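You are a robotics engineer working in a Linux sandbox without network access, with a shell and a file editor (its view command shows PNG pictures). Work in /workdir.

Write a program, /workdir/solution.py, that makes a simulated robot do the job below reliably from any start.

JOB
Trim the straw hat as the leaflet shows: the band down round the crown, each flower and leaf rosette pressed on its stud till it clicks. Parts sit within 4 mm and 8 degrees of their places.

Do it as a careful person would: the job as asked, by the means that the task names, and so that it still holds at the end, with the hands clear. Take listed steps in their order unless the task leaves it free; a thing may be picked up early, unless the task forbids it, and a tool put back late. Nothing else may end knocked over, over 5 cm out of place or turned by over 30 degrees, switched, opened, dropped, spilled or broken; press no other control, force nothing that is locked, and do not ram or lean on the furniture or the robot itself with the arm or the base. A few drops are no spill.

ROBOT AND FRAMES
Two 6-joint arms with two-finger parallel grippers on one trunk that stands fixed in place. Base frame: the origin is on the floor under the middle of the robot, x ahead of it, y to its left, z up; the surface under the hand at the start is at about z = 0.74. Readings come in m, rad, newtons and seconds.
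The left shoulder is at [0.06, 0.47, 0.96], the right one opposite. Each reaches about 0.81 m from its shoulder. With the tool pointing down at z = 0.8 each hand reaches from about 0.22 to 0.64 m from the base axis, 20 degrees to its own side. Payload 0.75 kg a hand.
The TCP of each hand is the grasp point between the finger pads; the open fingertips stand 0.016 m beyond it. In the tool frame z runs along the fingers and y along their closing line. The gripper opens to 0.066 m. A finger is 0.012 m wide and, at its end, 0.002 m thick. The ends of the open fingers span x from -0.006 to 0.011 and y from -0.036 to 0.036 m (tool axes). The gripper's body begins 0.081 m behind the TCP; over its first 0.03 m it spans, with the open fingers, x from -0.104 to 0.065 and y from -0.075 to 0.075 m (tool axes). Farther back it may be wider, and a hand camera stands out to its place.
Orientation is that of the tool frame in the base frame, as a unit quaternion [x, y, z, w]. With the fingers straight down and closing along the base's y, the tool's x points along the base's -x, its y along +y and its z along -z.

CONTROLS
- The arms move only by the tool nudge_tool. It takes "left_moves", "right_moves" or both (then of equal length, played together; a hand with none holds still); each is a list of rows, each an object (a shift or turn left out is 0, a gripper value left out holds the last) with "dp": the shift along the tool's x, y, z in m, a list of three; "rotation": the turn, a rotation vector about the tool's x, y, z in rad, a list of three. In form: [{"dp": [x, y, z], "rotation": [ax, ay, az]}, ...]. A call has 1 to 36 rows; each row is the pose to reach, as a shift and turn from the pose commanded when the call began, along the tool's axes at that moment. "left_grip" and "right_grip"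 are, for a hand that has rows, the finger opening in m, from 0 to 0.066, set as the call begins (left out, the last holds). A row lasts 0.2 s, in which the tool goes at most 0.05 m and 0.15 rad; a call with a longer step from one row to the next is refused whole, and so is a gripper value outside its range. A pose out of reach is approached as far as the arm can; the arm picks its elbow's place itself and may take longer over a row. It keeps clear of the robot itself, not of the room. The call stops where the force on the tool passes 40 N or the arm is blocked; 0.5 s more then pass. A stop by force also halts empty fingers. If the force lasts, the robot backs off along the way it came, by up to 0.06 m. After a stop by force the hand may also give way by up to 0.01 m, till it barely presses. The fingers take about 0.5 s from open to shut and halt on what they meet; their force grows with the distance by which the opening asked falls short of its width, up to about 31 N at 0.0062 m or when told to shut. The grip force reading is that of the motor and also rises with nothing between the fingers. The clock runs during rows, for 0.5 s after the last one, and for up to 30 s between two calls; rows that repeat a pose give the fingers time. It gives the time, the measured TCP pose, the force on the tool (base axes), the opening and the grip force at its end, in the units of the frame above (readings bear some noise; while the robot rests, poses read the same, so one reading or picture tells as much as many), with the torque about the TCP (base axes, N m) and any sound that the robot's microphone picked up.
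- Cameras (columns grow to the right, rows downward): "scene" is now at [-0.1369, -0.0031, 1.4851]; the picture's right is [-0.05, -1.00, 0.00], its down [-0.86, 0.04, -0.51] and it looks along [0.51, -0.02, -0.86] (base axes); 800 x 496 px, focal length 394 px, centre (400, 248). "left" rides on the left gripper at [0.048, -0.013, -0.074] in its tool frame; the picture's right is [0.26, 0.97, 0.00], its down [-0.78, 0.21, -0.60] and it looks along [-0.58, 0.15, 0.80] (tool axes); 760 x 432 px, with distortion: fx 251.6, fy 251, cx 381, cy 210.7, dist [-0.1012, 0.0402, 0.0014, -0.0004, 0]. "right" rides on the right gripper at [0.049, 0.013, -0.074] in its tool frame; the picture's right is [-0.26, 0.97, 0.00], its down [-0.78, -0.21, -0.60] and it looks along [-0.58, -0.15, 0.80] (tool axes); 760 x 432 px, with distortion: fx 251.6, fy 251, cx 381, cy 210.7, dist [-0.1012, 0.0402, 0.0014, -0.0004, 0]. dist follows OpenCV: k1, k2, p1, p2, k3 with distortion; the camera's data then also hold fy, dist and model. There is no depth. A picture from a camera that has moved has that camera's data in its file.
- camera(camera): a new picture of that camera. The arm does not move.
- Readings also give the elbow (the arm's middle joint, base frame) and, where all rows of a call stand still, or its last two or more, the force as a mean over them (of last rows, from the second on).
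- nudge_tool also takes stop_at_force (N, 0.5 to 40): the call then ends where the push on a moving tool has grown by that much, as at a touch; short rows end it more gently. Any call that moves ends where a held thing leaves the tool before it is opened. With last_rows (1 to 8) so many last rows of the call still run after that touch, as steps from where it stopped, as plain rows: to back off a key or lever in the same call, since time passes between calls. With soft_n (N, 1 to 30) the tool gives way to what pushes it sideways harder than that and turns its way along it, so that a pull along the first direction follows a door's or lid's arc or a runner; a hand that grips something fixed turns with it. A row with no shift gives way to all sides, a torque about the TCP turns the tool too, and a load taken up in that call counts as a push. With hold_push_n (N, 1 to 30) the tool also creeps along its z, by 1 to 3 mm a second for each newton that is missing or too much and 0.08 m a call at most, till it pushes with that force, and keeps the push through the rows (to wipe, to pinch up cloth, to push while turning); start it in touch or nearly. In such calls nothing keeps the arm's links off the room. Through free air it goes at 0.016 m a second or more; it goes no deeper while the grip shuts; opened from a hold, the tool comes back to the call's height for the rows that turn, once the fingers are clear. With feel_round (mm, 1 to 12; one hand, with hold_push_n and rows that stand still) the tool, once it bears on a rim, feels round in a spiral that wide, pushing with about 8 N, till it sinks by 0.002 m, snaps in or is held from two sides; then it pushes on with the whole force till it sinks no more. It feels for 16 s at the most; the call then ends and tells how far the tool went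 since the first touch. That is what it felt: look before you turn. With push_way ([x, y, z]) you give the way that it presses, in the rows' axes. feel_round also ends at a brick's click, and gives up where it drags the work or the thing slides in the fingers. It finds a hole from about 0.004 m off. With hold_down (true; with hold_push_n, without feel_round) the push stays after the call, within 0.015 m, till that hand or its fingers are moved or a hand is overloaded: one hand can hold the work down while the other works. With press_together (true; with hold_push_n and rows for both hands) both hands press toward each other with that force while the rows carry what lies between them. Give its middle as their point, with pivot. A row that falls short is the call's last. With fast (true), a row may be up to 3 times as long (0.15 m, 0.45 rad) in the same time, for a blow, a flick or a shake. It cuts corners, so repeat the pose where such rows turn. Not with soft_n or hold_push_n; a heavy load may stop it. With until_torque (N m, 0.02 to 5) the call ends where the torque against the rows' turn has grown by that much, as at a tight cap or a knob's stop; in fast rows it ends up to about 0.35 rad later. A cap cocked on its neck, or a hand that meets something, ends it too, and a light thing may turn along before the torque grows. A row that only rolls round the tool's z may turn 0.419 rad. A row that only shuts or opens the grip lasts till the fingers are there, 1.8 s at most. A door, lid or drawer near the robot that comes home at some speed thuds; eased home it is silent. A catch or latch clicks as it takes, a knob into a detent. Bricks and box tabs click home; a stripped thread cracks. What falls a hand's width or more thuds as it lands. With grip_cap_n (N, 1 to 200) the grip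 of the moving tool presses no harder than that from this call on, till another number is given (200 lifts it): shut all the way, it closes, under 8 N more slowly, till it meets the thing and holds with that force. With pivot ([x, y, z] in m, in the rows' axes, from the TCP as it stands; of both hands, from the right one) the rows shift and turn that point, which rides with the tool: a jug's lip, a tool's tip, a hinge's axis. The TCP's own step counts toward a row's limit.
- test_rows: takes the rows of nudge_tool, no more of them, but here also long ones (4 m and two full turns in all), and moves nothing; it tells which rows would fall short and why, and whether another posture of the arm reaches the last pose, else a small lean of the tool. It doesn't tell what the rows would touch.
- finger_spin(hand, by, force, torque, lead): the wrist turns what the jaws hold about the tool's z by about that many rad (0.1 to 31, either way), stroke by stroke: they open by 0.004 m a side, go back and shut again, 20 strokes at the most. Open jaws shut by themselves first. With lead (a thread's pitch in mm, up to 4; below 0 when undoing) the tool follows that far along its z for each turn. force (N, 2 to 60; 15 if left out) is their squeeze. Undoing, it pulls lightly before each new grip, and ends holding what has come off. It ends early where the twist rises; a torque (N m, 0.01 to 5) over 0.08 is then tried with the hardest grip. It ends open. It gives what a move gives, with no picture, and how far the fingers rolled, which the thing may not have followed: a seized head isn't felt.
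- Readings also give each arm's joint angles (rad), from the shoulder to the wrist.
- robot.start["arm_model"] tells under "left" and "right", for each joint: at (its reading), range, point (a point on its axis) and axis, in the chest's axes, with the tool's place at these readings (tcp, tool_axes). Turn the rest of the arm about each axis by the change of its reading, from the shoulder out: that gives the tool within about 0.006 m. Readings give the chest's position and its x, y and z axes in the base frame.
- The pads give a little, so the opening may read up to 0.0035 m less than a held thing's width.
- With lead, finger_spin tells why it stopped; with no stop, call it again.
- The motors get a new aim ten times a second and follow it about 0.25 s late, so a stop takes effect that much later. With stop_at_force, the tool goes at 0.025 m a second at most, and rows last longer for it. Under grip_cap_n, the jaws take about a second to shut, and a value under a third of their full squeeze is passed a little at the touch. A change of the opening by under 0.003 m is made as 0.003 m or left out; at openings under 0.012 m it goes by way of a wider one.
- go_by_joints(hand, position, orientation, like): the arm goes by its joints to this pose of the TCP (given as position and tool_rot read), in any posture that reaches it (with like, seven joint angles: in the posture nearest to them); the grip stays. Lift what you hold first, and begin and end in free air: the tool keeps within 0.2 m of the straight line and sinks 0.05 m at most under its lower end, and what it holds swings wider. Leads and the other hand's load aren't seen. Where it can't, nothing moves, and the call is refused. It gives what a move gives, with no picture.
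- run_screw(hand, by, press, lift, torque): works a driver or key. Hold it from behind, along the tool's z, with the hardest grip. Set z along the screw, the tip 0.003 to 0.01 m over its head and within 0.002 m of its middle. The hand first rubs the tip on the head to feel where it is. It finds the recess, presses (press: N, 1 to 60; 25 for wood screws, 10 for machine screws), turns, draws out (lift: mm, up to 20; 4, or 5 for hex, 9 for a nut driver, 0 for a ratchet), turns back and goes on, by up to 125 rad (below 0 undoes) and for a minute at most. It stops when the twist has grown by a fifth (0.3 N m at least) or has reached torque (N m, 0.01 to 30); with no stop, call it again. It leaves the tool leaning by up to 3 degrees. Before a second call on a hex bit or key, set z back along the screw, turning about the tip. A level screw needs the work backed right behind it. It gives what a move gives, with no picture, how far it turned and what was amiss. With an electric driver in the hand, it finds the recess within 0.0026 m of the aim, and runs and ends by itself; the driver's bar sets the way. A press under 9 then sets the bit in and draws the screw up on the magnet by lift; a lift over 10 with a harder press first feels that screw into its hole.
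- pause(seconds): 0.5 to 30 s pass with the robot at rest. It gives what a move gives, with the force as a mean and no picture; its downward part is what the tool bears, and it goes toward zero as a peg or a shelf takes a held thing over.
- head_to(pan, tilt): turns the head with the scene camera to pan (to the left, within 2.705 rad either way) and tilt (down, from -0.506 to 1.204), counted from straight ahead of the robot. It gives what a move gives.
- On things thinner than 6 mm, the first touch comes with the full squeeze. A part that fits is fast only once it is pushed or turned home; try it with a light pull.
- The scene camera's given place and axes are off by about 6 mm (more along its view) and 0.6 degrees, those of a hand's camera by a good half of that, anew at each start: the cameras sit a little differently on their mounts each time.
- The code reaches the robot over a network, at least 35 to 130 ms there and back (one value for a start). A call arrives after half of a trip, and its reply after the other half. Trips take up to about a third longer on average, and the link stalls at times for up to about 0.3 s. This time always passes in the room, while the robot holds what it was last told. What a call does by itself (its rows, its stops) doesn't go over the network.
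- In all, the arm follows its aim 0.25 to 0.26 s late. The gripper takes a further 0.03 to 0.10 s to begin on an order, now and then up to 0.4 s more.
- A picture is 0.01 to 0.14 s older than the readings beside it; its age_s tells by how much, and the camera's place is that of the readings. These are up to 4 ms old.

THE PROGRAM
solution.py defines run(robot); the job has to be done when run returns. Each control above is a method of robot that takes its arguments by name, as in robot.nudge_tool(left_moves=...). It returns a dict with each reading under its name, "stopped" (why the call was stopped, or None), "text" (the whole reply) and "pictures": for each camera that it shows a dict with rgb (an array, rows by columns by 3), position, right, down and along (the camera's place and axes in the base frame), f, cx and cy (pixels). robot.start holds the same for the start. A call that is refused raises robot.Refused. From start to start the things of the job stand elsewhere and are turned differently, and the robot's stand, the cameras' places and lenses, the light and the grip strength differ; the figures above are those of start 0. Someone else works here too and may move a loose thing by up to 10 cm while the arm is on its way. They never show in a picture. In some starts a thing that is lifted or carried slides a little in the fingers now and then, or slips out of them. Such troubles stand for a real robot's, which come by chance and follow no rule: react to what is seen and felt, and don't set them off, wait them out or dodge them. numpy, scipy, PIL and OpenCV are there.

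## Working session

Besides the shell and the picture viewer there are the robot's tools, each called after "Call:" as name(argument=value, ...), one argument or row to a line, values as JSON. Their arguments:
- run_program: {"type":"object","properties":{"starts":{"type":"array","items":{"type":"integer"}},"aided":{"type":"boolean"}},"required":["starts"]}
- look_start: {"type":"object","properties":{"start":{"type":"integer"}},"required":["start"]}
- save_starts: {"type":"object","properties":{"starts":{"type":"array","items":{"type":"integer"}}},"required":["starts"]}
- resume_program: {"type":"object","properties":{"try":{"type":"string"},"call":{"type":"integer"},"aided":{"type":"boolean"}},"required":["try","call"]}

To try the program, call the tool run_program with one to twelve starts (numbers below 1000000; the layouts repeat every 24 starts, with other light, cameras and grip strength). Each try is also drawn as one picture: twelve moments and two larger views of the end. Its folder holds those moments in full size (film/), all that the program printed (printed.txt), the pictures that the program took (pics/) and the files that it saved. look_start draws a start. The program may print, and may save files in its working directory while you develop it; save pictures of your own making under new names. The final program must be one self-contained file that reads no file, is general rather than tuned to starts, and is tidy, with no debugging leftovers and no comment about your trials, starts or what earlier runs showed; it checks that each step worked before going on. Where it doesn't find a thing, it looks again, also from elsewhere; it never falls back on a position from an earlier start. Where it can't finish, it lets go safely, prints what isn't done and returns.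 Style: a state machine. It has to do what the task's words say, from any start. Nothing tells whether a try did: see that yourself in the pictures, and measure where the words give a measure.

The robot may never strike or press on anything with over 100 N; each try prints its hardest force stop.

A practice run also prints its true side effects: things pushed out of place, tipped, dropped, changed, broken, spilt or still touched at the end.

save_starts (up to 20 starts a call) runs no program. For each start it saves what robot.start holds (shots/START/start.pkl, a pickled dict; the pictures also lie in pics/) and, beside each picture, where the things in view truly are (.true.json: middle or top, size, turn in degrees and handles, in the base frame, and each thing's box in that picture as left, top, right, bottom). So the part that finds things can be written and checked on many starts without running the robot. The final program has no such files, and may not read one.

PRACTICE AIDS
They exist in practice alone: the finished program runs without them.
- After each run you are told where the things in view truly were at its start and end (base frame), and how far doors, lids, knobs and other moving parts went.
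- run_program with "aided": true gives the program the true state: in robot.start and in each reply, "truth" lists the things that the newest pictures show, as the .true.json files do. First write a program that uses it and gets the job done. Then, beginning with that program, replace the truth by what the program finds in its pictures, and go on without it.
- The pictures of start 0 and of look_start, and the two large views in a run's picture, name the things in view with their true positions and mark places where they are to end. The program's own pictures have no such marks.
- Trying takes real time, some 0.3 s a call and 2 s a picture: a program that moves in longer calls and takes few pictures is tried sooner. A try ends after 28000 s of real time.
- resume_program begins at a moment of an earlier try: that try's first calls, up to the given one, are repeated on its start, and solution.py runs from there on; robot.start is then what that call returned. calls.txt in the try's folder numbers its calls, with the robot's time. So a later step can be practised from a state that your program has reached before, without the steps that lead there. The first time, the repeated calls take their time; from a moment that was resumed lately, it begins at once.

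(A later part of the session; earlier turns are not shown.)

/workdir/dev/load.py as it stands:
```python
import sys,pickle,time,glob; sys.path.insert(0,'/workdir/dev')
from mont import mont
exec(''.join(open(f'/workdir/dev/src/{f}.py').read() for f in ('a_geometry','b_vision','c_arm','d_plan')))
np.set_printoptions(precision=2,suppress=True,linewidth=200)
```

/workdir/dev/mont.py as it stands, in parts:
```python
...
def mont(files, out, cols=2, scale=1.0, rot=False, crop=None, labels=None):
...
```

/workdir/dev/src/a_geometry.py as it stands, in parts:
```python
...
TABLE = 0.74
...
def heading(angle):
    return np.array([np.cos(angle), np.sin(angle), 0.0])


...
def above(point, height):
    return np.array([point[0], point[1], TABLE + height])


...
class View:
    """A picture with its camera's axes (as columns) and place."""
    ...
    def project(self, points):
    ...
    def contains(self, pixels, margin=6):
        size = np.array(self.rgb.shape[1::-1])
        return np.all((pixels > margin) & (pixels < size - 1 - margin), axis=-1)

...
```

```bash
cd /workdir/dev; grep -h -i "NO STANCE\|skip\|no fit\|short\|mount" ../runs/017_start*/out.txt | cut -c1-200 | head -60; cat > /tmp/m.py <<'E'
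from load import *
ims=[];lab=[]
for s in (2,9,10,11):
    L=pickle.load(open(f'/workdir/runs/017_start{s}/log.pkl','rb'))
    e=[e for e in L if e['tag']=='scene'][0]; ims.append(e['picture']['rgb']); lab.append(str(s))
mont(ims,'/tmp/a.png',2,1,False,None,lab)
E
PYTHONPATH=. python /tmp/m.py
```

```text
mount True [0.97 1.   0.99]
mount True [0.99 1.   0.99]
mount True [1.04 1.   0.94]
mount True [1.04 1.   0.96]
mount True [1.04 1.   0.93]
mount True [1.05 1.   0.94]
skip view -60
NO STANCE {'name': 'blue anemone', 'centre': [0.629, 0.073, 0.751], 'size': [0.039, 0.039, 0.022], 'yaw': 20.0, 'tilt': 0, 'foot_top_z': [0.74, 0.762]}
mount True [1.04 1.   0.89]
mount True [1.01 1.   0.93]
mount True [0.99 1.   0.96]
mount True [1.06 1.   0.92]
skip view -30
skip view -60
skip view -50
skip view -30
skip view -60
skip view -50
mount True [1.05 1.   0.93]
mount True [0.99 1.   0.96]
skip view -30
skip view -60
skip view -50
skip view -30
skip view -50
mount True [1.   1.   0.98]
mount True [1.   1.   0.98]
NO STANCE {'name': 'blue anemone', 'centre': [0.695, 0.204, 0.751], 'size': [0.039, 0.039, 0.022], 'yaw': 153.0, 'tilt': 0, 'foot_top_z': [0.74, 0.762]}
mount True [1.07 1.   0.94]
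mount True [0.98 1.   0.98]Traceback (most recent call last):
  File "/tmp/m.py", line 1, in <module>
    from load import *
  File "/workdir/dev/load.py", line 3, in <module>
    exec(''.join(open(f'/workdir/dev/src/{f}.py').read() for f in ('a_geometry','b_vision','c_arm','d_plan')))
    ~~~~^^^^^^^^^^^^^^^^^^^^^^^^^^^^^^^^^^^^^^^^^^^^^^^^^^^^^^^^^^^^^^^^^^^^^^^^^^^^^^^^^^^^^^^^^^^^^^^^^^^^^^
  File "<string>", line 1, in <module>
ModuleNotFoundError: No module named 'cv2'
```

View /tmp/a.png

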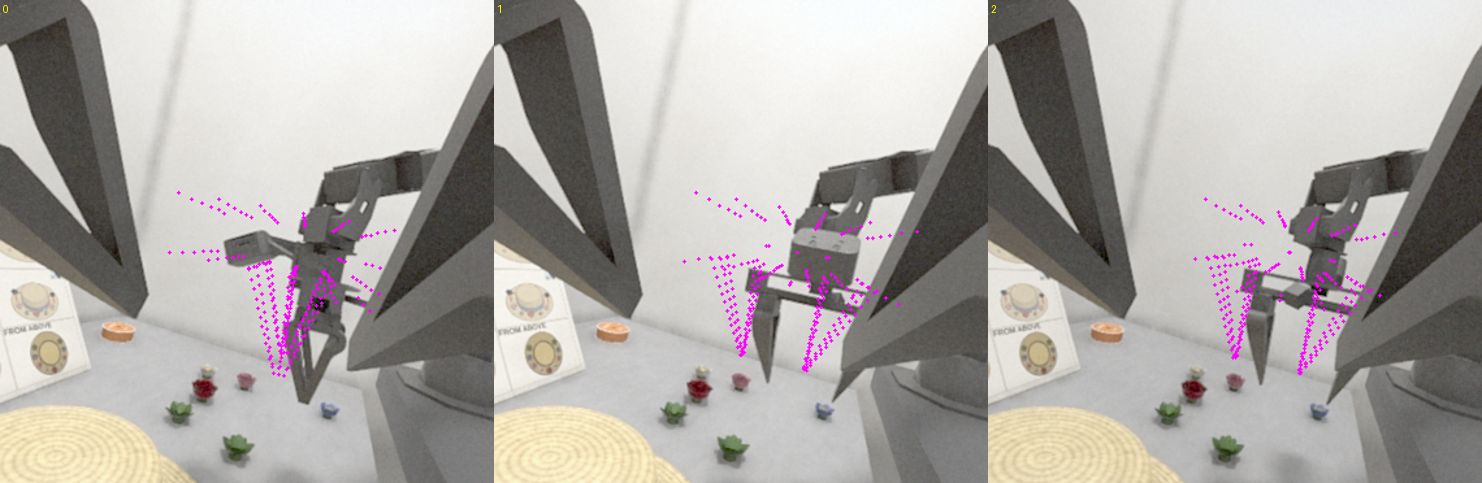

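```bash
cd /workdir/dev; echo $PYTHONPATH; cp /tmp/m.py m.py; python m.py
```

```text
(no output)
```

View /tmp/a.png

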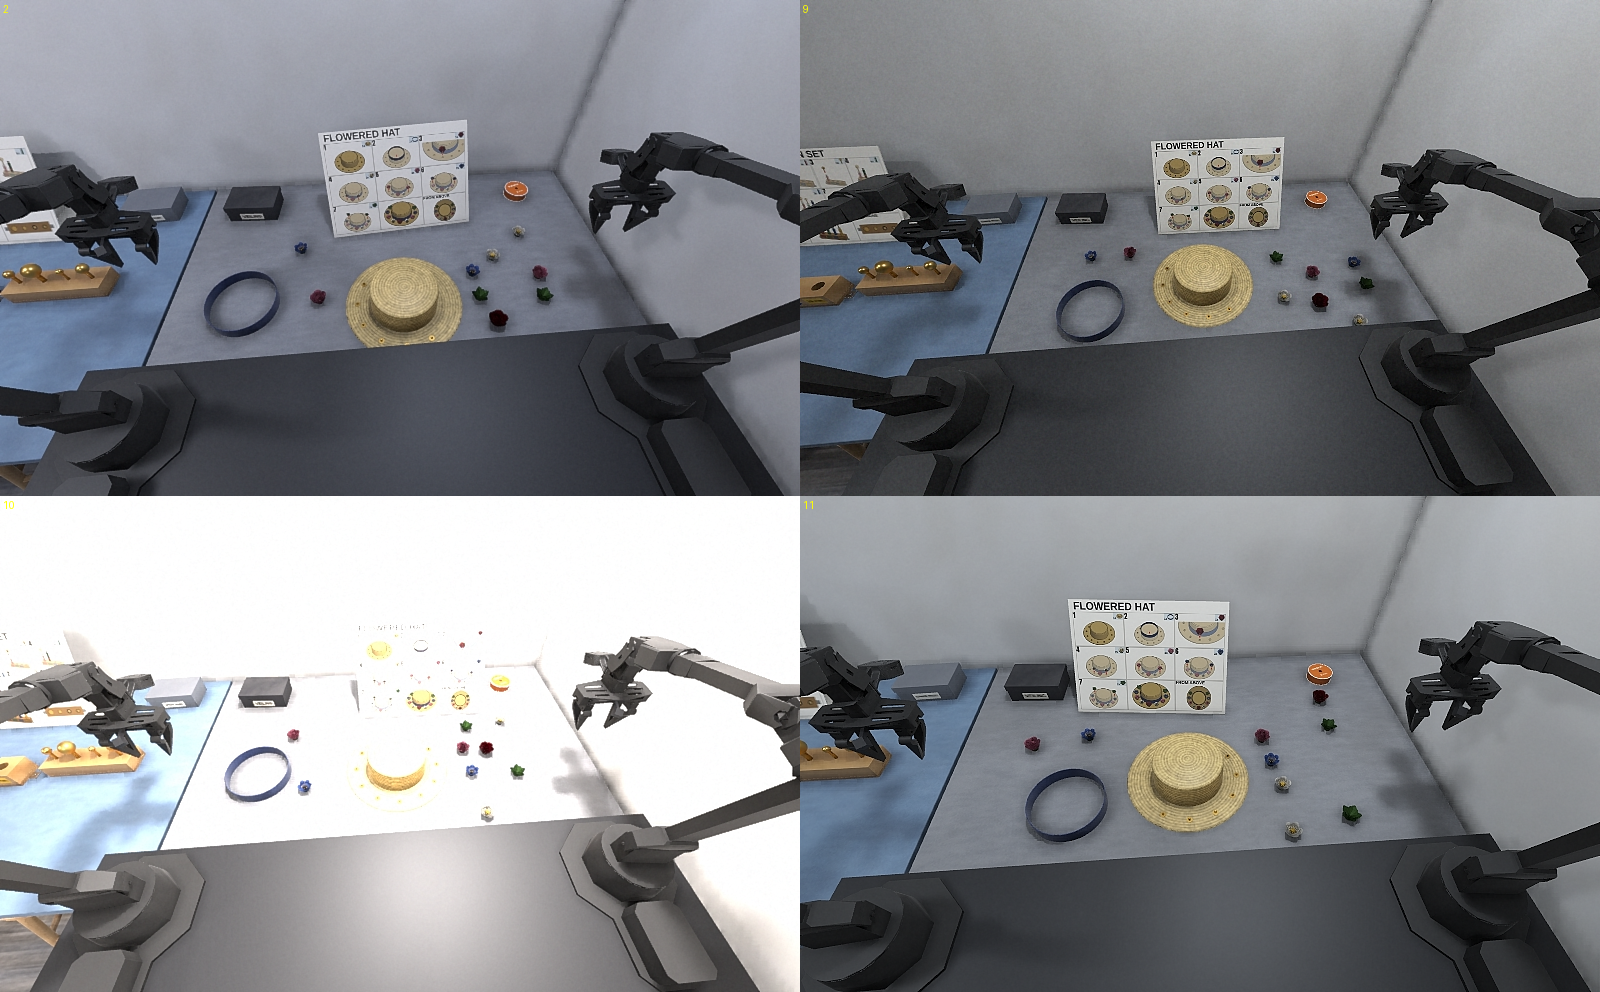

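```bash
cd /workdir/dev; cat > m.py <<'E'
from load import *
ims=[];lab=[]
for s in (12,13,20,21):
    L=pickle.load(open(f'/workdir/runs/017_start{s}/log.pkl','rb'))
    e=[e for e in L if e['tag']=='scene'][0]; ims.append(e['picture']['rgb']); lab.append(str(s))
mont(ims,'/tmp/a.png',2,1,False,None,lab)
for s in range(24):
    st=pickle.load(open(f'/workdir/shots/{s}/start.pkl','rb')); p=st['pictures']['scene']; im=p['rgb'].astype(float).mean(2); v=View(p)
    px=v.project([[x,y,TABLE] for x in (0.3,0.4,0.5) for y in (-0.5,-0.3,0.3,0.45)]).astype(int); px=px[v.contains(px)]
    h,w=im.shape
    print(s,[k for k in st if 'head' in k] and st['head pan, tilt'],'f',round(p['f']),'table',np.median(im[px[:,1],px[:,0]]).round(),'mean',im.mean().round(),'median',np.median(im).round(),'centre',np.median(im[h//4:3*h//4,w//4:3*w//4]).round(), im[h//4:3*h//4,w//4:3*w//4].mean().round())
E
python m.py
```

```text
0 [-0.045, 1.038] f 394 table 135.0 mean 97.0 median 83.0 centre 108.0 108.0
1 [-0.08, 0.995] f 375 table 134.0 mean 102.0 median 84.0 centre 86.0 96.0
2 [0.26, 0.923] f 337 table 112.0 mean 106.0 median 111.0 centre 88.0 90.0
3 [-0.117, 0.836] f 387 table 153.0 mean 126.0 median 138.0 centre 151.0 134.0
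4 [-0.295, 0.703] f 327 table 84.0 mean 109.0 median 115.0 centre 109.0 104.0
5 [-0.375, 1.002] f 360 table 112.0 mean 99.0 median 99.0 centre 83.0 86.0
6 [-0.035, 0.759] f 320 table 131.0 mean 125.0 median 138.0 centre 134.0 118.0
7 [-0.18, 0.792] f 325 table 148.0 mean 140.0 median 156.0 centre 149.0 134.0
8 [0.024, 0.871] f 298 table 114.0 mean 110.0 median 122.0 centre 106.0 100.0
9 [-0.244, 0.82] f 304 table 104.0 mean 108.0 median 119.0 centre 115.0 102.0
10 [-0.042, 1.096] f 310 table 243.0 mean 188.0 median 200.0 centre 215.0 202.0
11 [-0.024, 0.951] f 371 table 130.0 mean 102.0 median 105.0 centre 114.0 103.0
12 [0.201, 1.084] f 302 table 115.0 mean 92.0 median 84.0 centre 77.0 83.0
13 [-0.201, 0.871] f 323 table 116.0 mean 115.0 median 129.0 centre 120.0 108.0
14 [-0.293, 0.815] f 301 table 136.0 mean 136.0 median 152.0 centre 144.0 126.0
15 [0.204, 0.979] f 314 table 136.0 mean 114.0 median 109.0 centre 94.0 101.0
16 [-0.005, 0.815] f 356 table 118.0 mean 110.0 median 120.0 centre 121.0 118.0
17 [-0.148, 0.908] f 298 table 138.0 mean 130.0 median 144.0 centre 130.0 117.0
18 [0.161, 0.749] f 366 table 130.0 mean 129.0 median 142.0 centre 140.0 126.0
19 [0.209, 0.93] f 335 table 114.0 mean 118.0 median 119.0 centre 109.0 99.0
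20 [-0.138, 0.916] f 394 table 120.0 mean 97.0 median 102.0 centre 109.0 99.0
21 [-0.257, 0.983] f 412 table 120.0 mean 88.0 median 80.0 centre 87.0 91.0
22 [0.094, 1.026] f 385 table 104.0 mean 86.0 median 79.0 centre 98.0 87.0
23 [-0.01, 0.922] f 406 table 100.0 mean 111.0 median 114.0 centre 124.0 112.0
```

View /tmp/a.png

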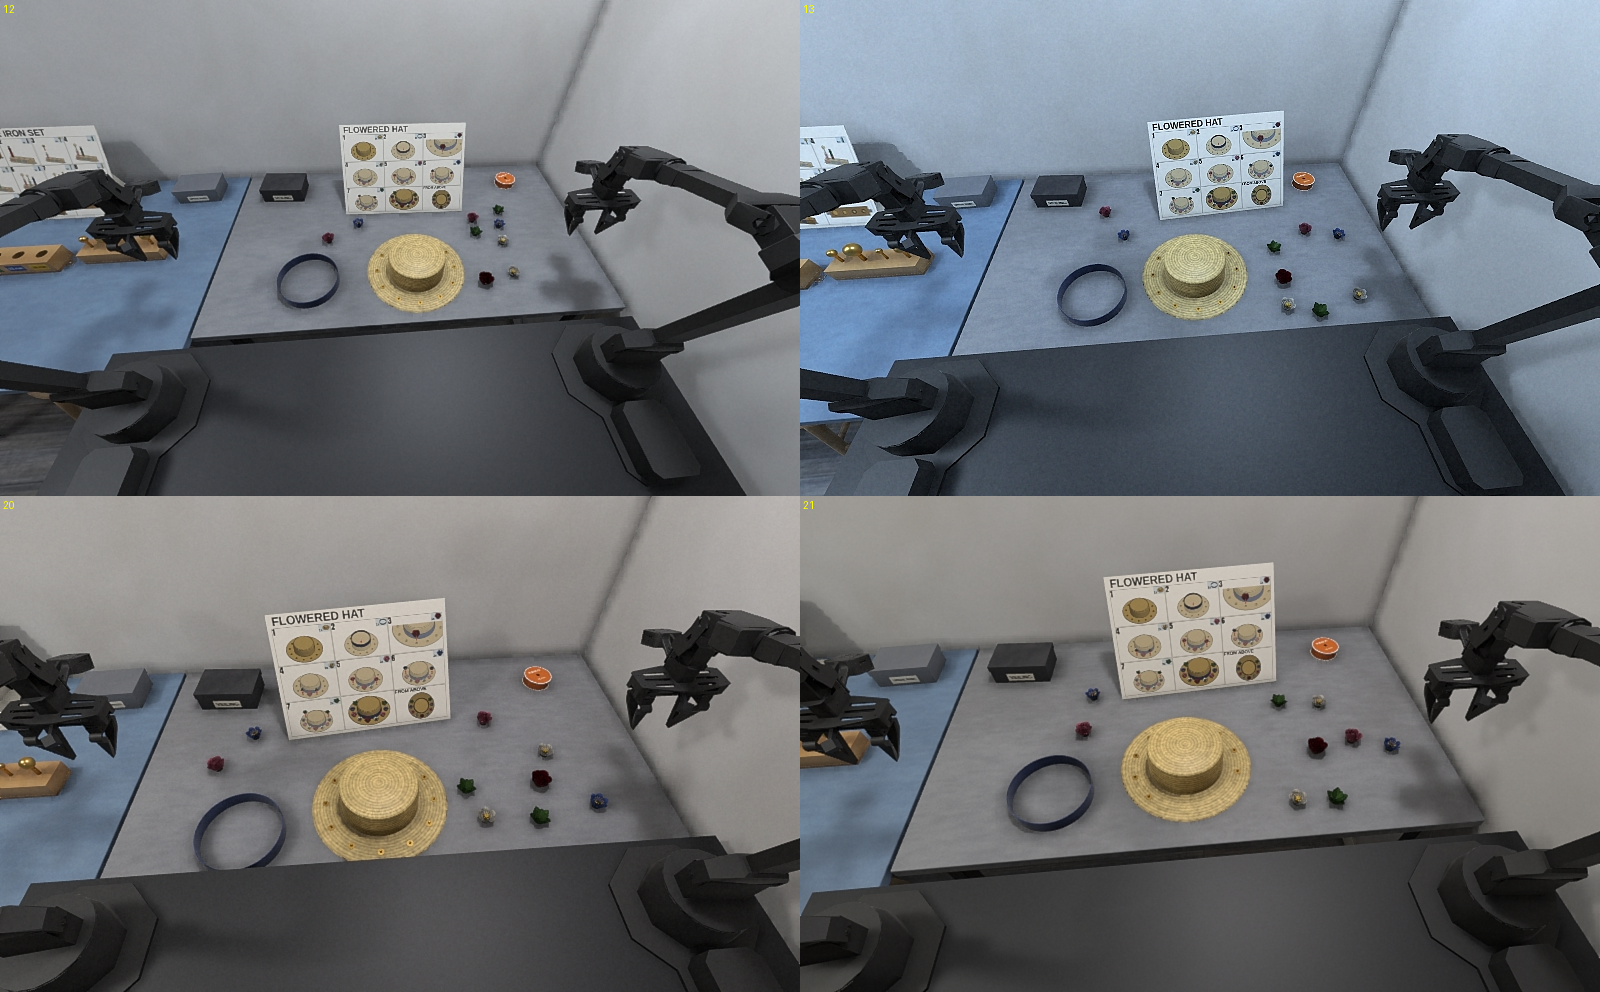

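```bash
cd /workdir/dev; cat > m.py <<'E'
from load import *
for s in range(24):
    st=pickle.load(open(f'/workdir/shots/{s}/start.pkl','rb')); o=[]
    for h in ('left','right'):
        p=st['pictures'][h]; im=p['rgb'].astype(float).mean(2); v=View(p)
        px=v.project([[x,y,TABLE] for x in np.arange(0.25,0.6,0.02) for y in np.arange(-0.55,0.4,0.02)]).astype(int); px=px[v.contains(px)]
        o+=[np.percentile(im[px[:,1],px[:,0]],60).round() if len(px) else None, (p['rgb'].max(2)>252).mean().round(2)]
    print(s,*o,end=' | ')
print()
ims=[];lab=[]
for s in (2,9,10,11,12,13,20,21):
    L=pickle.load(open(f'/workdir/runs/017_start{s}/log.pkl','rb'))
    print(s,[int(np.median(e['picture']['rgb'][100:400,250:500,1])) for e in L if e['tag']!='scene'])
    for e in [e for e in L if e['tag']=='hover'][1::3][:3]: ims.append(e['picture']['rgb']); lab.append(f"{s} {e['target']['name']}")
mont(ims,'/tmp/a.png',6,0.8,True,(190,30,570,400),lab)
E
python m.py
```

```text
0 148.0 0.0 145.0 0.0 | 1 131.0 0.0 113.0 0.0 | 2 130.0 0.0 131.0 0.0 | 3 183.0 0.07 162.0 0.0 | 4 144.0 0.0 117.0 0.0 | 5 124.0 0.0 101.0 0.0 | 6 156.0 0.0 131.0 0.0 | 7 189.0 0.1 184.0 0.04 | 8 129.0 0.0 129.0 0.0 | 9 123.0 0.0 135.0 0.0 | 10 173.0 0.1 155.0 0.01 | 11 150.0 0.0 163.0 0.01 | 12 147.0 0.0 141.0 0.0 | 13 137.0 0.0 129.0 0.0 | 14 185.0 0.12 153.0 0.0 | 15 154.0 0.03 148.0 0.0 | 16 112.0 0.0 116.0 0.0 | 17 160.0 0.01 118.0 0.0 | 18 152.0 0.01 134.0 0.0 | 19 136.0 0.0 135.0 0.0 | 20 132.0 0.0 144.0 0.0 | 21 131.0 0.0 115.0 0.0 | 22 130.0 0.0 122.0 0.0 | 23 138.0 0.0 136.0 0.0 | 
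2 [130, 131, 124, 125, 134, 129, 140, 123, 130, 141, 114, 118, 56, 119, 99, 143, 116, 60, 148, 129, 138]
9 [132, 132, 133, 150, 126, 151, 128, 121, 110, 133, 129, 146, 127, 121, 48, 95, 116, 118, 32, 92, 119, 123, 136]
10 [181, 203, 185, 195, 177, 178, 146, 132, 137, 160, 151, 171, 191, 179, 135, 123, 147, 140, 162, 133, 58, 142, 142]
11 [171, 166, 179, 194, 167, 176, 167, 157, 143, 177, 158, 181, 160, 168, 73, 134, 124, 160, 160, 149, 70, 159, 150]
12 [159, 163, 155, 174, 178, 153, 148, 144, 145, 158, 148, 166, 150, 62, 121, 142, 147, 148, 162, 147, 130, 138]
13 [143, 171, 142, 154, 155, 166, 113, 117, 112, 123, 117, 127, 134, 132, 70, 119, 111, 112, 107, 119, 68, 107, 50]
20 [123, 140, 127, 131, 130, 135, 130, 117, 125, 128, 129, 114, 118, 53, 107, 98, 148, 123, 123, 89, 115, 136]
21 [127, 129, 118, 128, 112, 146, 127, 106, 108, 131, 117, 123, 127, 56, 104, 104, 114, 104, 112, 111, 103, 115]
```

View /tmp/a.png

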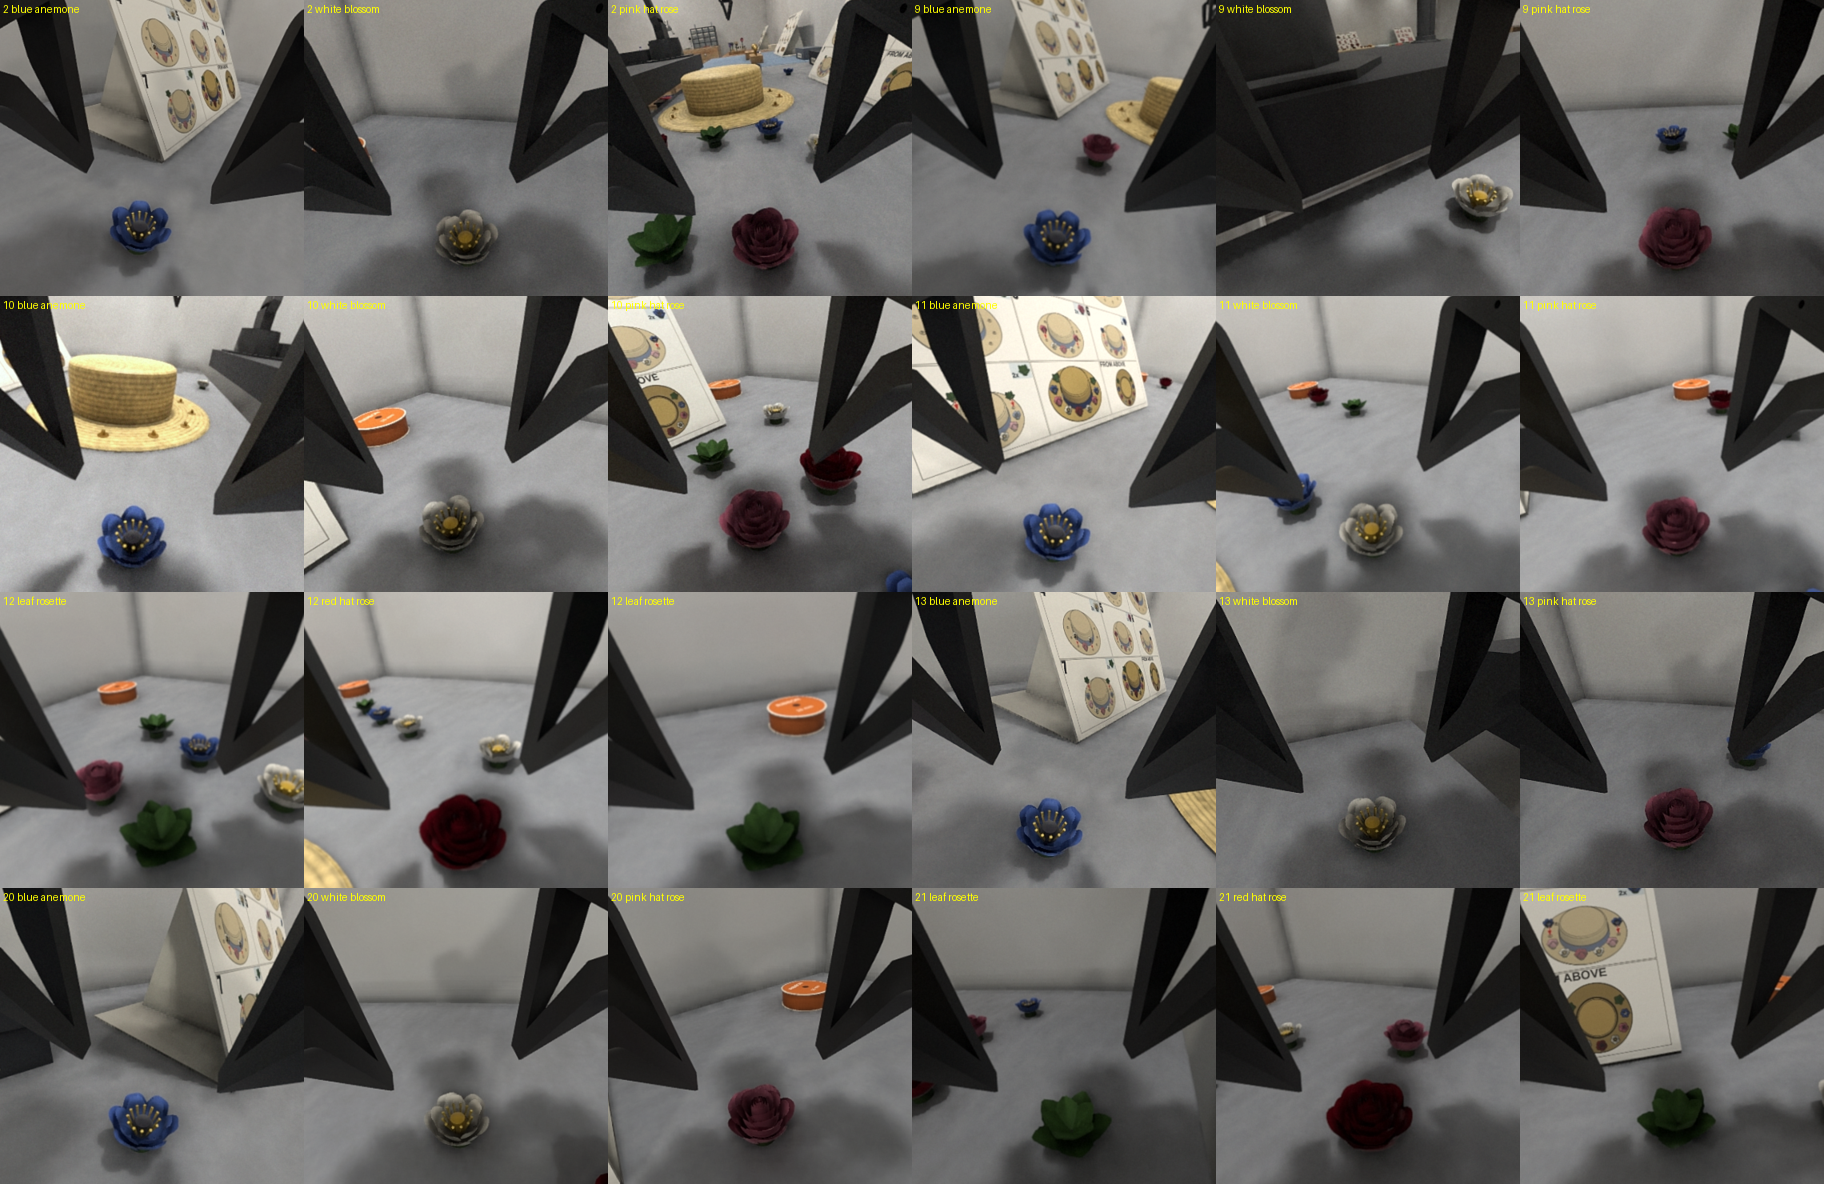

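```bash
cd /workdir/dev; ls ../runs | tr '\n' ' '; cat > m.py <<'E'
from load import *
ims=[];lab=[]
L=pickle.load(open(f'/workdir/runs/017_start10/log.pkl','rb'))
for e in [L[0],L[6]]+[e for e in L if e['tag']=='band'][:1]: ims.append(e['picture']['rgb']); lab.append(e['tag'])
for d in sorted(glob.glob('/workdir/runs/*'))[::-1]:
    try: L=pickle.load(open(d+'/log.pkl','rb'))
    except Exception: continue
    if any(e['tag']=='band over' for e in L):
        print(d)
        for e in L:
            if e['tag'] in ('band up','band over','band free'): ims.append(e['picture']['rgb']); lab.append(e['tag'])
        break
mont(ims,'/tmp/a.png',2,1,True,None,lab)
for s in range(24):
    import json
    T=json.load(open(glob.glob(f'/workdir/shots/{s}/pics/*scene*.true.json')[0]))
    T=T if isinstance(T,list) else T['things']
    h=[t for t in T if t['name']=='straw hat'][0]; l=min([t for t in T if t['name']=='leaflet'],key=lambda t:abs(t['centre'][1]))
    print(s,h['centre'][:2],round((h['yaw']-90)%360),'leaflet',l['centre'],l['size'],l['yaw'])
E
python m.py
```

```text
003_start4 004_start4 005_start8 006_start13 006_start17 006_start8 007_start8 008_start8 009_start8 010_start8 011_start8 012_start8 013_start8 014_start8 015_start9 016_start0 017_start10 017_start11 017_start12 017_start13 017_start2 017_start20 017_start21 017_start9 /workdir/runs/015_start9
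0 [0.491, 0.004] 178 leaflet [0.782, -0.06, 0.873] [0.42, 0.193, 0.265] -89.0Traceback (most recent call last):
  File "/workdir/dev/m.py", line 18, in <module>
    h=[t for t in T if t['name']=='straw hat'][0]; l=min([t for t in T if t['name']=='leaflet'],key=lambda t:abs(t['centre'][1]))
                                                     ~~~^^^^^^^^^^^^^^^^^^^^^^^^^^^^^^^^^^^^^^^^^^^^^^^^^^^^^^^^^^^^^^^^^^^^^^^^^
ValueError: min() iterable argument is empty
```

View /tmp/a.png

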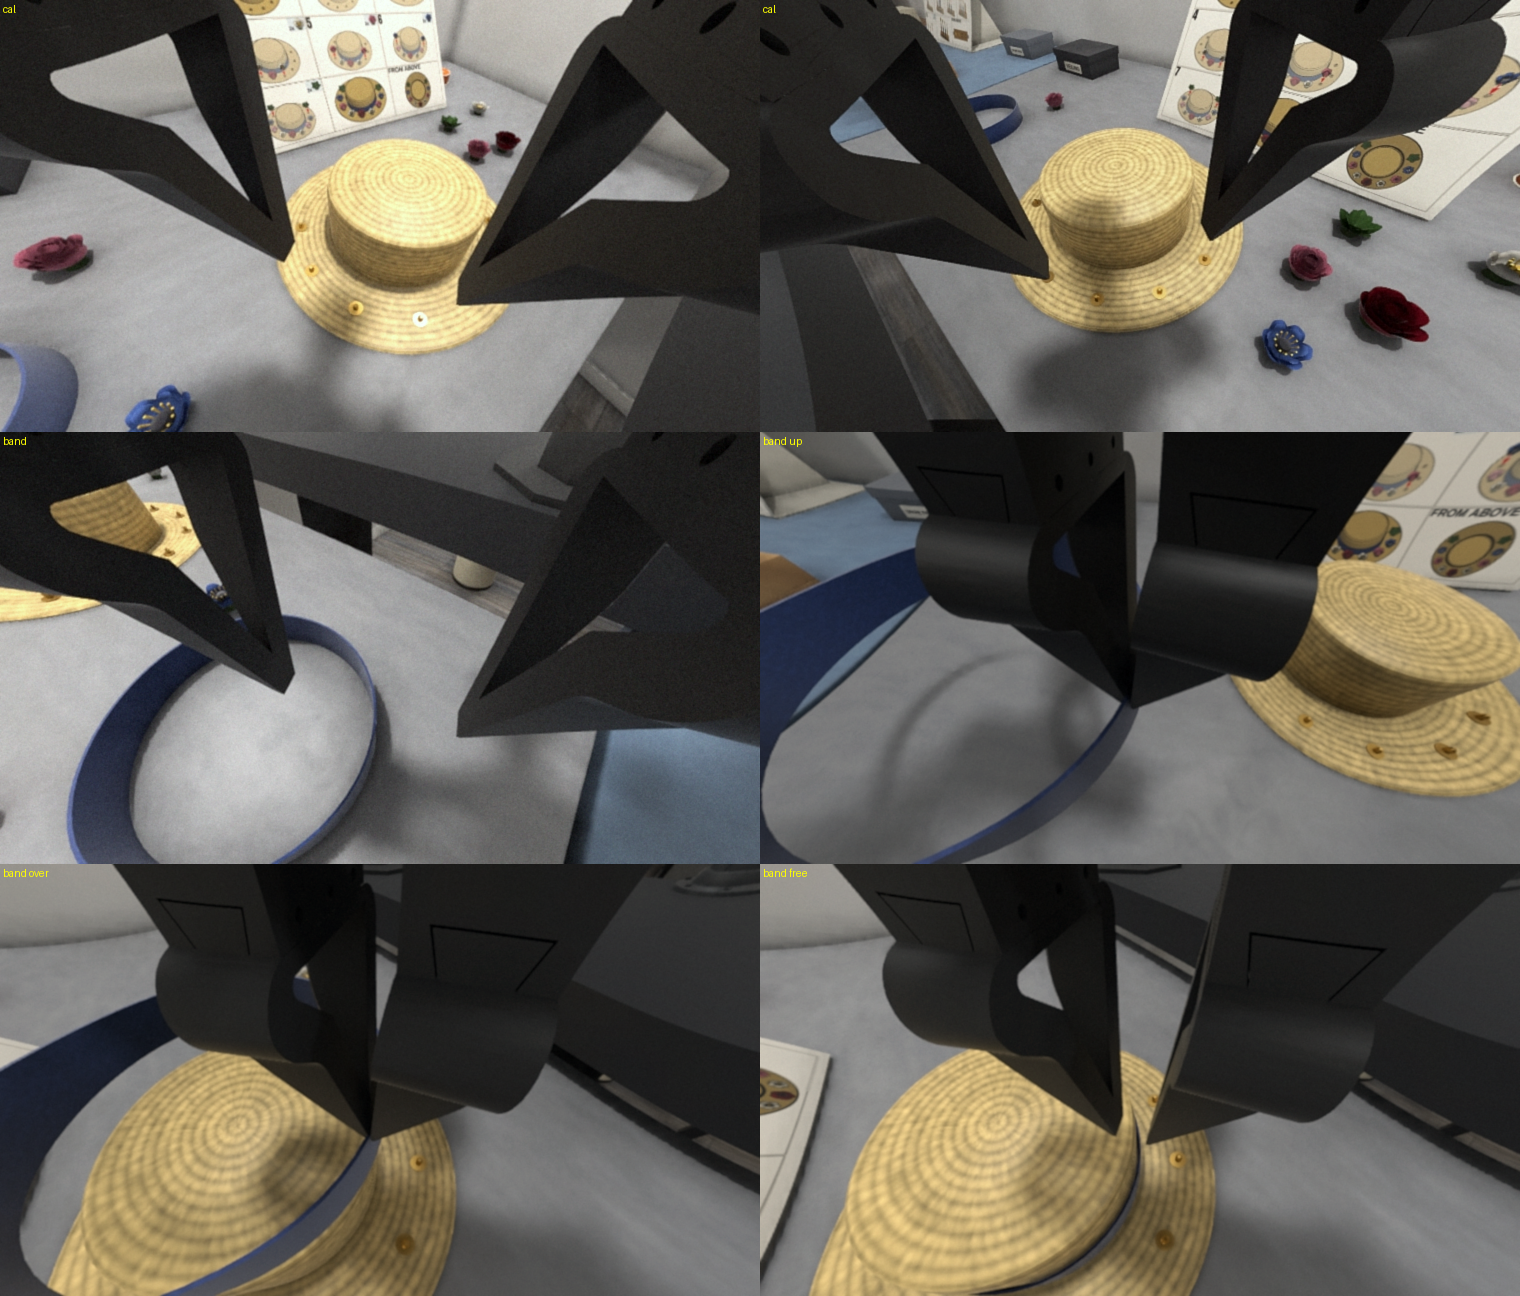

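```bash
cd /workdir/dev; cat > m.py <<'E'
from load import *
from collections import defaultdict
D=defaultdict(list); ims=[]
for d in sorted(glob.glob('/workdir/runs/017*')):
    L=pickle.load(open(d+'/log.pkl','rb'))
    for e in L:
        if e['tag'] not in('hover','band'): continue
        v=View(e['picture'],e['axes'],e['place']); im=cv2.GaussianBlur(v.rgb.astype(np.float32),(0,0),1.0)+6
        c=[t for t in e['truth'] if t['name']==e['target']['name'] and np.linalg.norm(np.array(t['centre'])-e['target']['centre'])<0.005]
        if not c: continue
        t=c[0]; c=np.array(t['centre'])
        if e['tag']=='band':
            P=np.array([above(c,0.016)+0.0875*heading(a) for a in np.arange(0,6.28,0.1)]); px=v.project(P); px=px[v.contains(px)&(px[:,1]<150)]
        else:
            a=np.random.rand(200)*6.28; r=np.sqrt(np.random.rand(200))*0.36*t['size'][0]; px=v.project(c+[0,0,0.004]+np.c_[r*np.cos(a),r*np.sin(a),0*a])
        col=im[px[:,1].astype(int),px[:,0].astype(int)]; l=np.log(col); D[t['name']].append(np.c_[l[:,0]-l[:,1],l[:,2]-l[:,1],col.max(1)])
        if e['tag']=='hover':
            px=v.project(above(c,0)+0.035*np.array([heading(a) for a in np.arange(0,6.28,0.2)])); px=px[v.contains(px)]
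            col=im[px[:,1].astype(int),px[:,0].astype(int)]; l=np.log(col); D['around'].append(np.c_[l[:,0]-l[:,1],l[:,2]-l[:,1],col.max(1)])
for k,x in D.items():
    X=np.vstack(x); M=np.array([np.median(a,0) for a in x if len(a)])
    print(k,len(x)); print('   r/g',np.percentile(X[:,0],[2,10,50,90,98]),'b/g',np.percentile(X[:,1],[2,10,50,90,98]),'max',np.percentile(X[:,2],[2,10,50,90,98]),'medians',M.min(0),M.max(0))
def hull(v,e,gap):
    m=np.zeros(v.rgb.shape[:2],np.uint8)
    for side in(-1,1):
        P=[[x,side*(gap/2+out),0.017-back] for back in np.linspace(0,0.075,16) for x in (-0.003-0.38*back,0.010+0.21*back) for out in (-0.001,0.004+0.55*back)]
        px=v.project(e['p']+np.array(P)@e['R'].T); cv2.fillConvexPoly(m,cv2.convexHull(px.astype(np.int32)),1)
    return m
L=pickle.load(open('/workdir/runs/017_start10/log.pkl','rb')); L2=pickle.load(open('/workdir/runs/015_start9/log.pkl','rb')); L3=pickle.load(open('/workdir/runs/013_start8/log.pkl','rb'))
for e in [L[0],L[6],[e for e in L2 if e['tag']=='band up'][0],[e for e in L3 if e['tag']=='lift'][0]]:
    v=View(e['picture'],e['axes'],e['place']); m=hull(v,e,e['gap']); im=v.rgb.astype(float).copy(); im[...,0]+=60*m; ims.append(im)
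mont(ims,'/tmp/a.png',2,0.8,True)
E
python m.py
```

```text
pink hat rose 15
   r/g [0.58 0.63 0.72 0.85 0.97] b/g [0.14 0.16 0.21 0.26 0.32] max [26.1  33.27 50.   74.97 94.95] medians [ 0.69  0.18 38.98] [ 0.75  0.22 74.79]
around 68
   r/g [-0.35 -0.01  0.01  0.06  1.34] b/g [-0.64 -0.03 -0.    0.15  0.44] max [ 28.69  60.42  90.64 139.35 171.25] medians [-0.   -0.02 61.56] [  0.03   0.01 179.6 ]
blue anemone 14
   r/g [-0.33 -0.28 -0.04  0.11  0.14] b/g [-0.53 -0.3   0.17  0.53  0.63] max [ 14.56  24.4   52.55  84.31 109.53] medians [-0.12  0.07 30.62] [ 0.01  0.32 79.3 ]
blue hat band 16
   r/g [-0.15 -0.12 -0.05 -0.01 -0.  ] b/g [0.03 0.06 0.17 0.31 0.35] max [ 49.9   58.1   75.11 102.33 114.9 ] medians [-0.07  0.08 66.56] [-0.02  0.25 99.55]
leaf rosette 16
   r/g [-0.52 -0.45 -0.38 -0.32 -0.22] b/g [-0.84 -0.78 -0.69 -0.56 -0.35] max [11.31 16.6  37.94 59.04 68.37] medians [-0.4  -0.72 27.  ] [-0.35 -0.66 62.14]
white blossom 15
   r/g [0.02 0.04 0.08 0.22 0.25] b/g [-1.03 -0.82 -0.21 -0.09 -0.08] max [ 26.29  40.73  72.13 112.48 135.26] medians [ 0.06 -0.35 53.37] [ 0.12 -0.17 94.28]
red hat rose 8
   r/g [0.59 0.79 1.19 1.53 1.68] b/g [-0.03  0.01  0.11  0.24  0.32] max [12.22 15.33 23.74 34.38 40.46] medians [ 0.93  0.04 16.94] [ 1.44  0.2  29.95]Traceback (most recent call last):
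  File "/workdir/dev/m.py", line 30, in <module>
    for e in [L[0],L[6],[e for e in L2 if e['tag']=='band up'][0],[e for e in L3 if e['tag']=='lift'][0]]:
                                                                  ~~~~~~~~~~~~~~~~~~~~~~~~~~~~~~~~~~~^^^
IndexError: list index out of range
```

View /tmp/a.png

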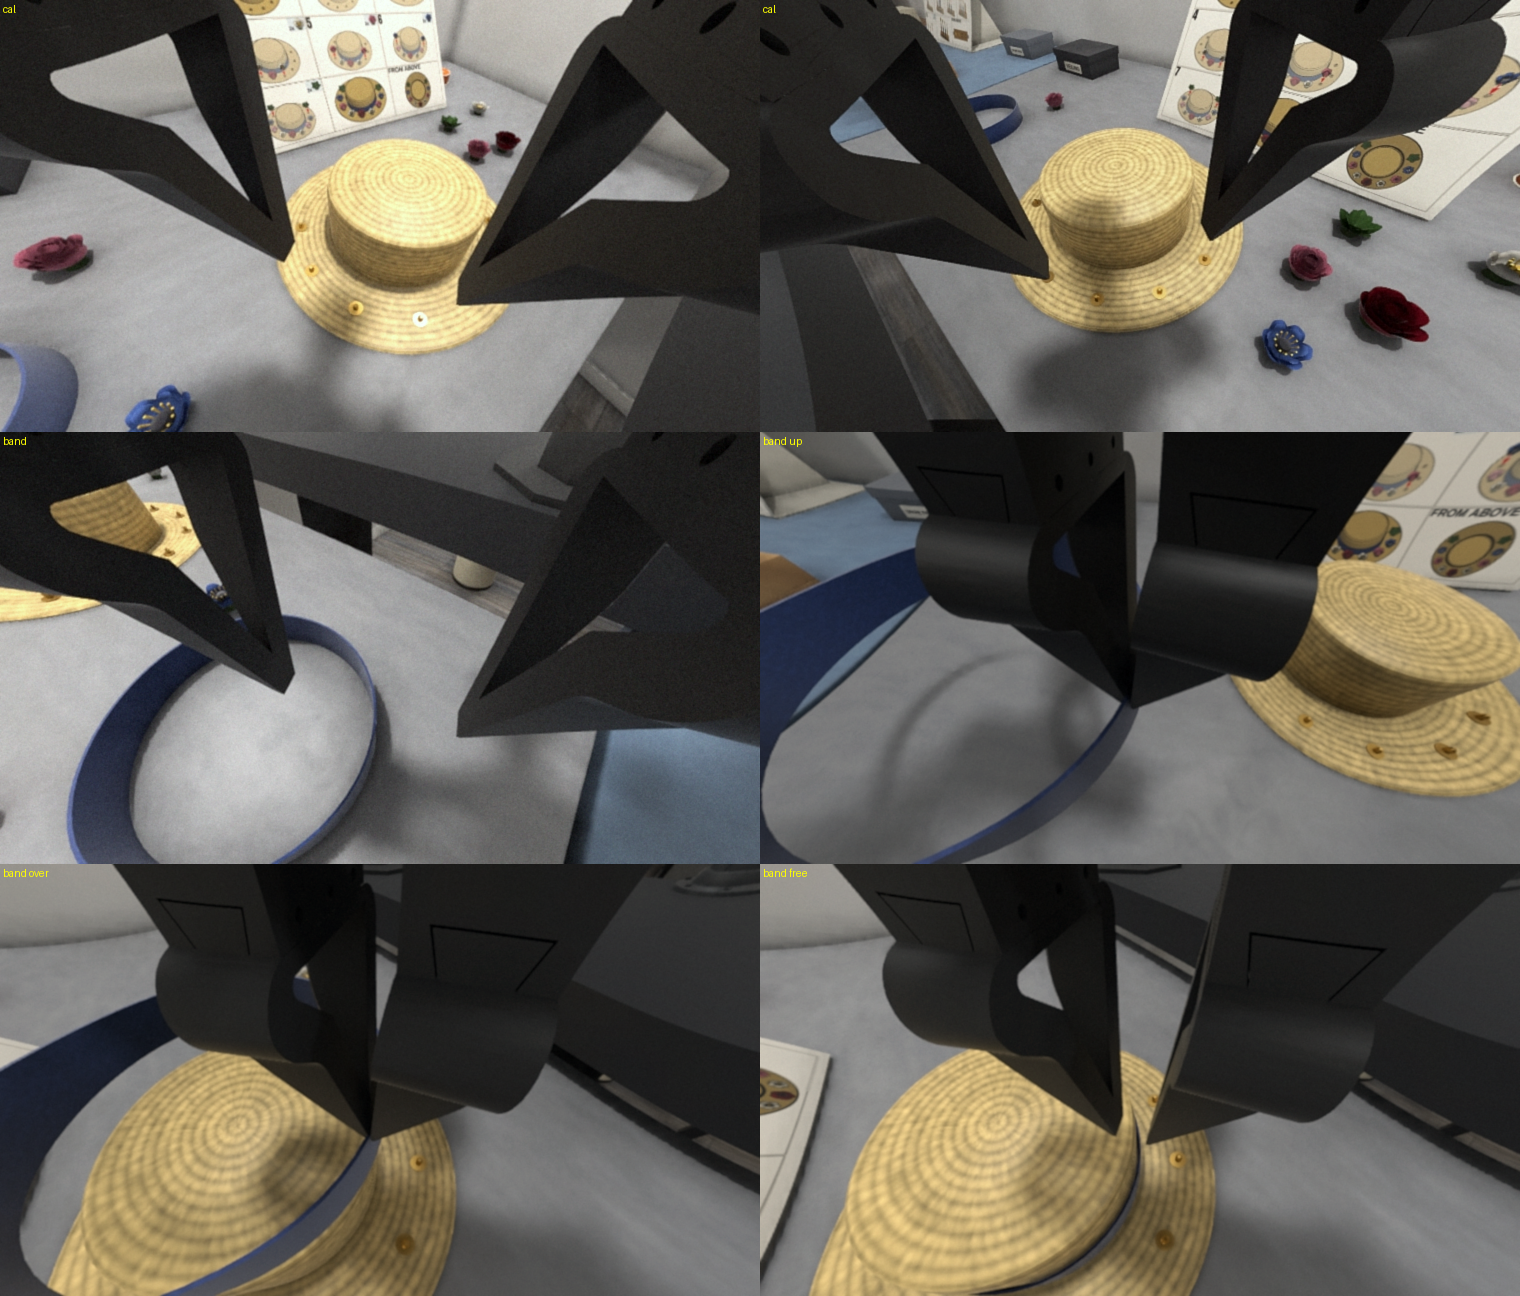

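```bash
cd /workdir/dev; rm /tmp/a.png; cat > m.py <<'E'
from load import *
ims=[]
def hull(v,e,gap):
    m=np.zeros(v.rgb.shape[:2],np.uint8)
    for side in(-1,1):
        P=[[x,side*(gap/2+out),0.017-back] for back in np.linspace(0,0.075,16) for x in (-0.003-0.38*back,0.010+0.21*back) for out in (-0.001,0.004+0.55*back)]
        px=v.project(e['p']+np.array(P)@e['R'].T); cv2.fillConvexPoly(m,cv2.convexHull(px.astype(np.int32)),1)
    return m
L=pickle.load(open('/workdir/runs/017_start10/log.pkl','rb')); L2=pickle.load(open('/workdir/runs/015_start9/log.pkl','rb'))
for e in [L[0],L[6],[e for e in L2 if e['tag']=='band up'][0],[e for e in L2 if e['tag']=='pin hover'][0]]:
    v=View(e['picture'],e['axes'],e['place']); m=hull(v,e,e['gap']); im=v.rgb.astype(float).copy(); im[...,0]+=60*m; ims.append(im)
mont(ims,'/tmp/a.png',2,0.7,True)
import json
for s in range(24):
    T=json.load(open(glob.glob(f'/workdir/shots/{s}/pics/*scene*.true.json')[0]))
    T=T if isinstance(T,list) else T['things']
    h=[t for t in T if t['name']=='straw hat'][0]; l=[t for t in T if t['name']=='leaflet' and abs(t['centre'][1])<0.4]
    print(s,h['centre'][:2],round((h['yaw']-90)%360),'leaflet',*[(t['centre'][:2],t['yaw']) for t in l])
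E
python m.py
```

```text
0 [0.491, 0.004] 178 leaflet ([0.782, -0.06], -89.0)
1 [0.501, -0.05] 176 leaflet
2 [0.335, -0.044] 88 leaflet ([0.689, -0.057], -86.0)
3 [0.492, -0.03] 178 leaflet
4 [0.5, -0.019] 179 leaflet
5 [0.432, -0.125] 181 leaflet
6 [0.507, -0.008] 177 leaflet
7 [0.472, -0.034] 179 leaflet
8 [0.415, -0.028] 176 leaflet
9 [0.397, -0.051] 93 leaflet ([0.694, -0.127], -91.0)
10 [0.426, -0.042] 180 leaflet ([0.737, -0.145], -91.0)
11 [0.419, -0.024] 268 leaflet ([0.745, 0.059], -95.0)
12 [0.425, -0.105] 179 leaflet
13 [0.413, -0.038] 180 leaflet
14 [0.413, -0.038] 180 leaflet
15 [0.413, -0.038] 180 leaflet ([0.719, 0.04], -92.0)
16 [0.469, -0.044] 175 leaflet
17 [0.485, -0.041] 179 leaflet
18 [0.507, -0.067] 176 leaflet
19 [0.413, -0.038] 180 leaflet
20 [0.353, 0.009] 179 leaflet ([0.668, 0.032], -84.0)
21 [0.452, -0.024] 14 leaflet
22 [0.513, -0.037] 93 leaflet
23 [0.413, -0.038] 180 leaflet ([0.758, 0.036], -88.0)
```

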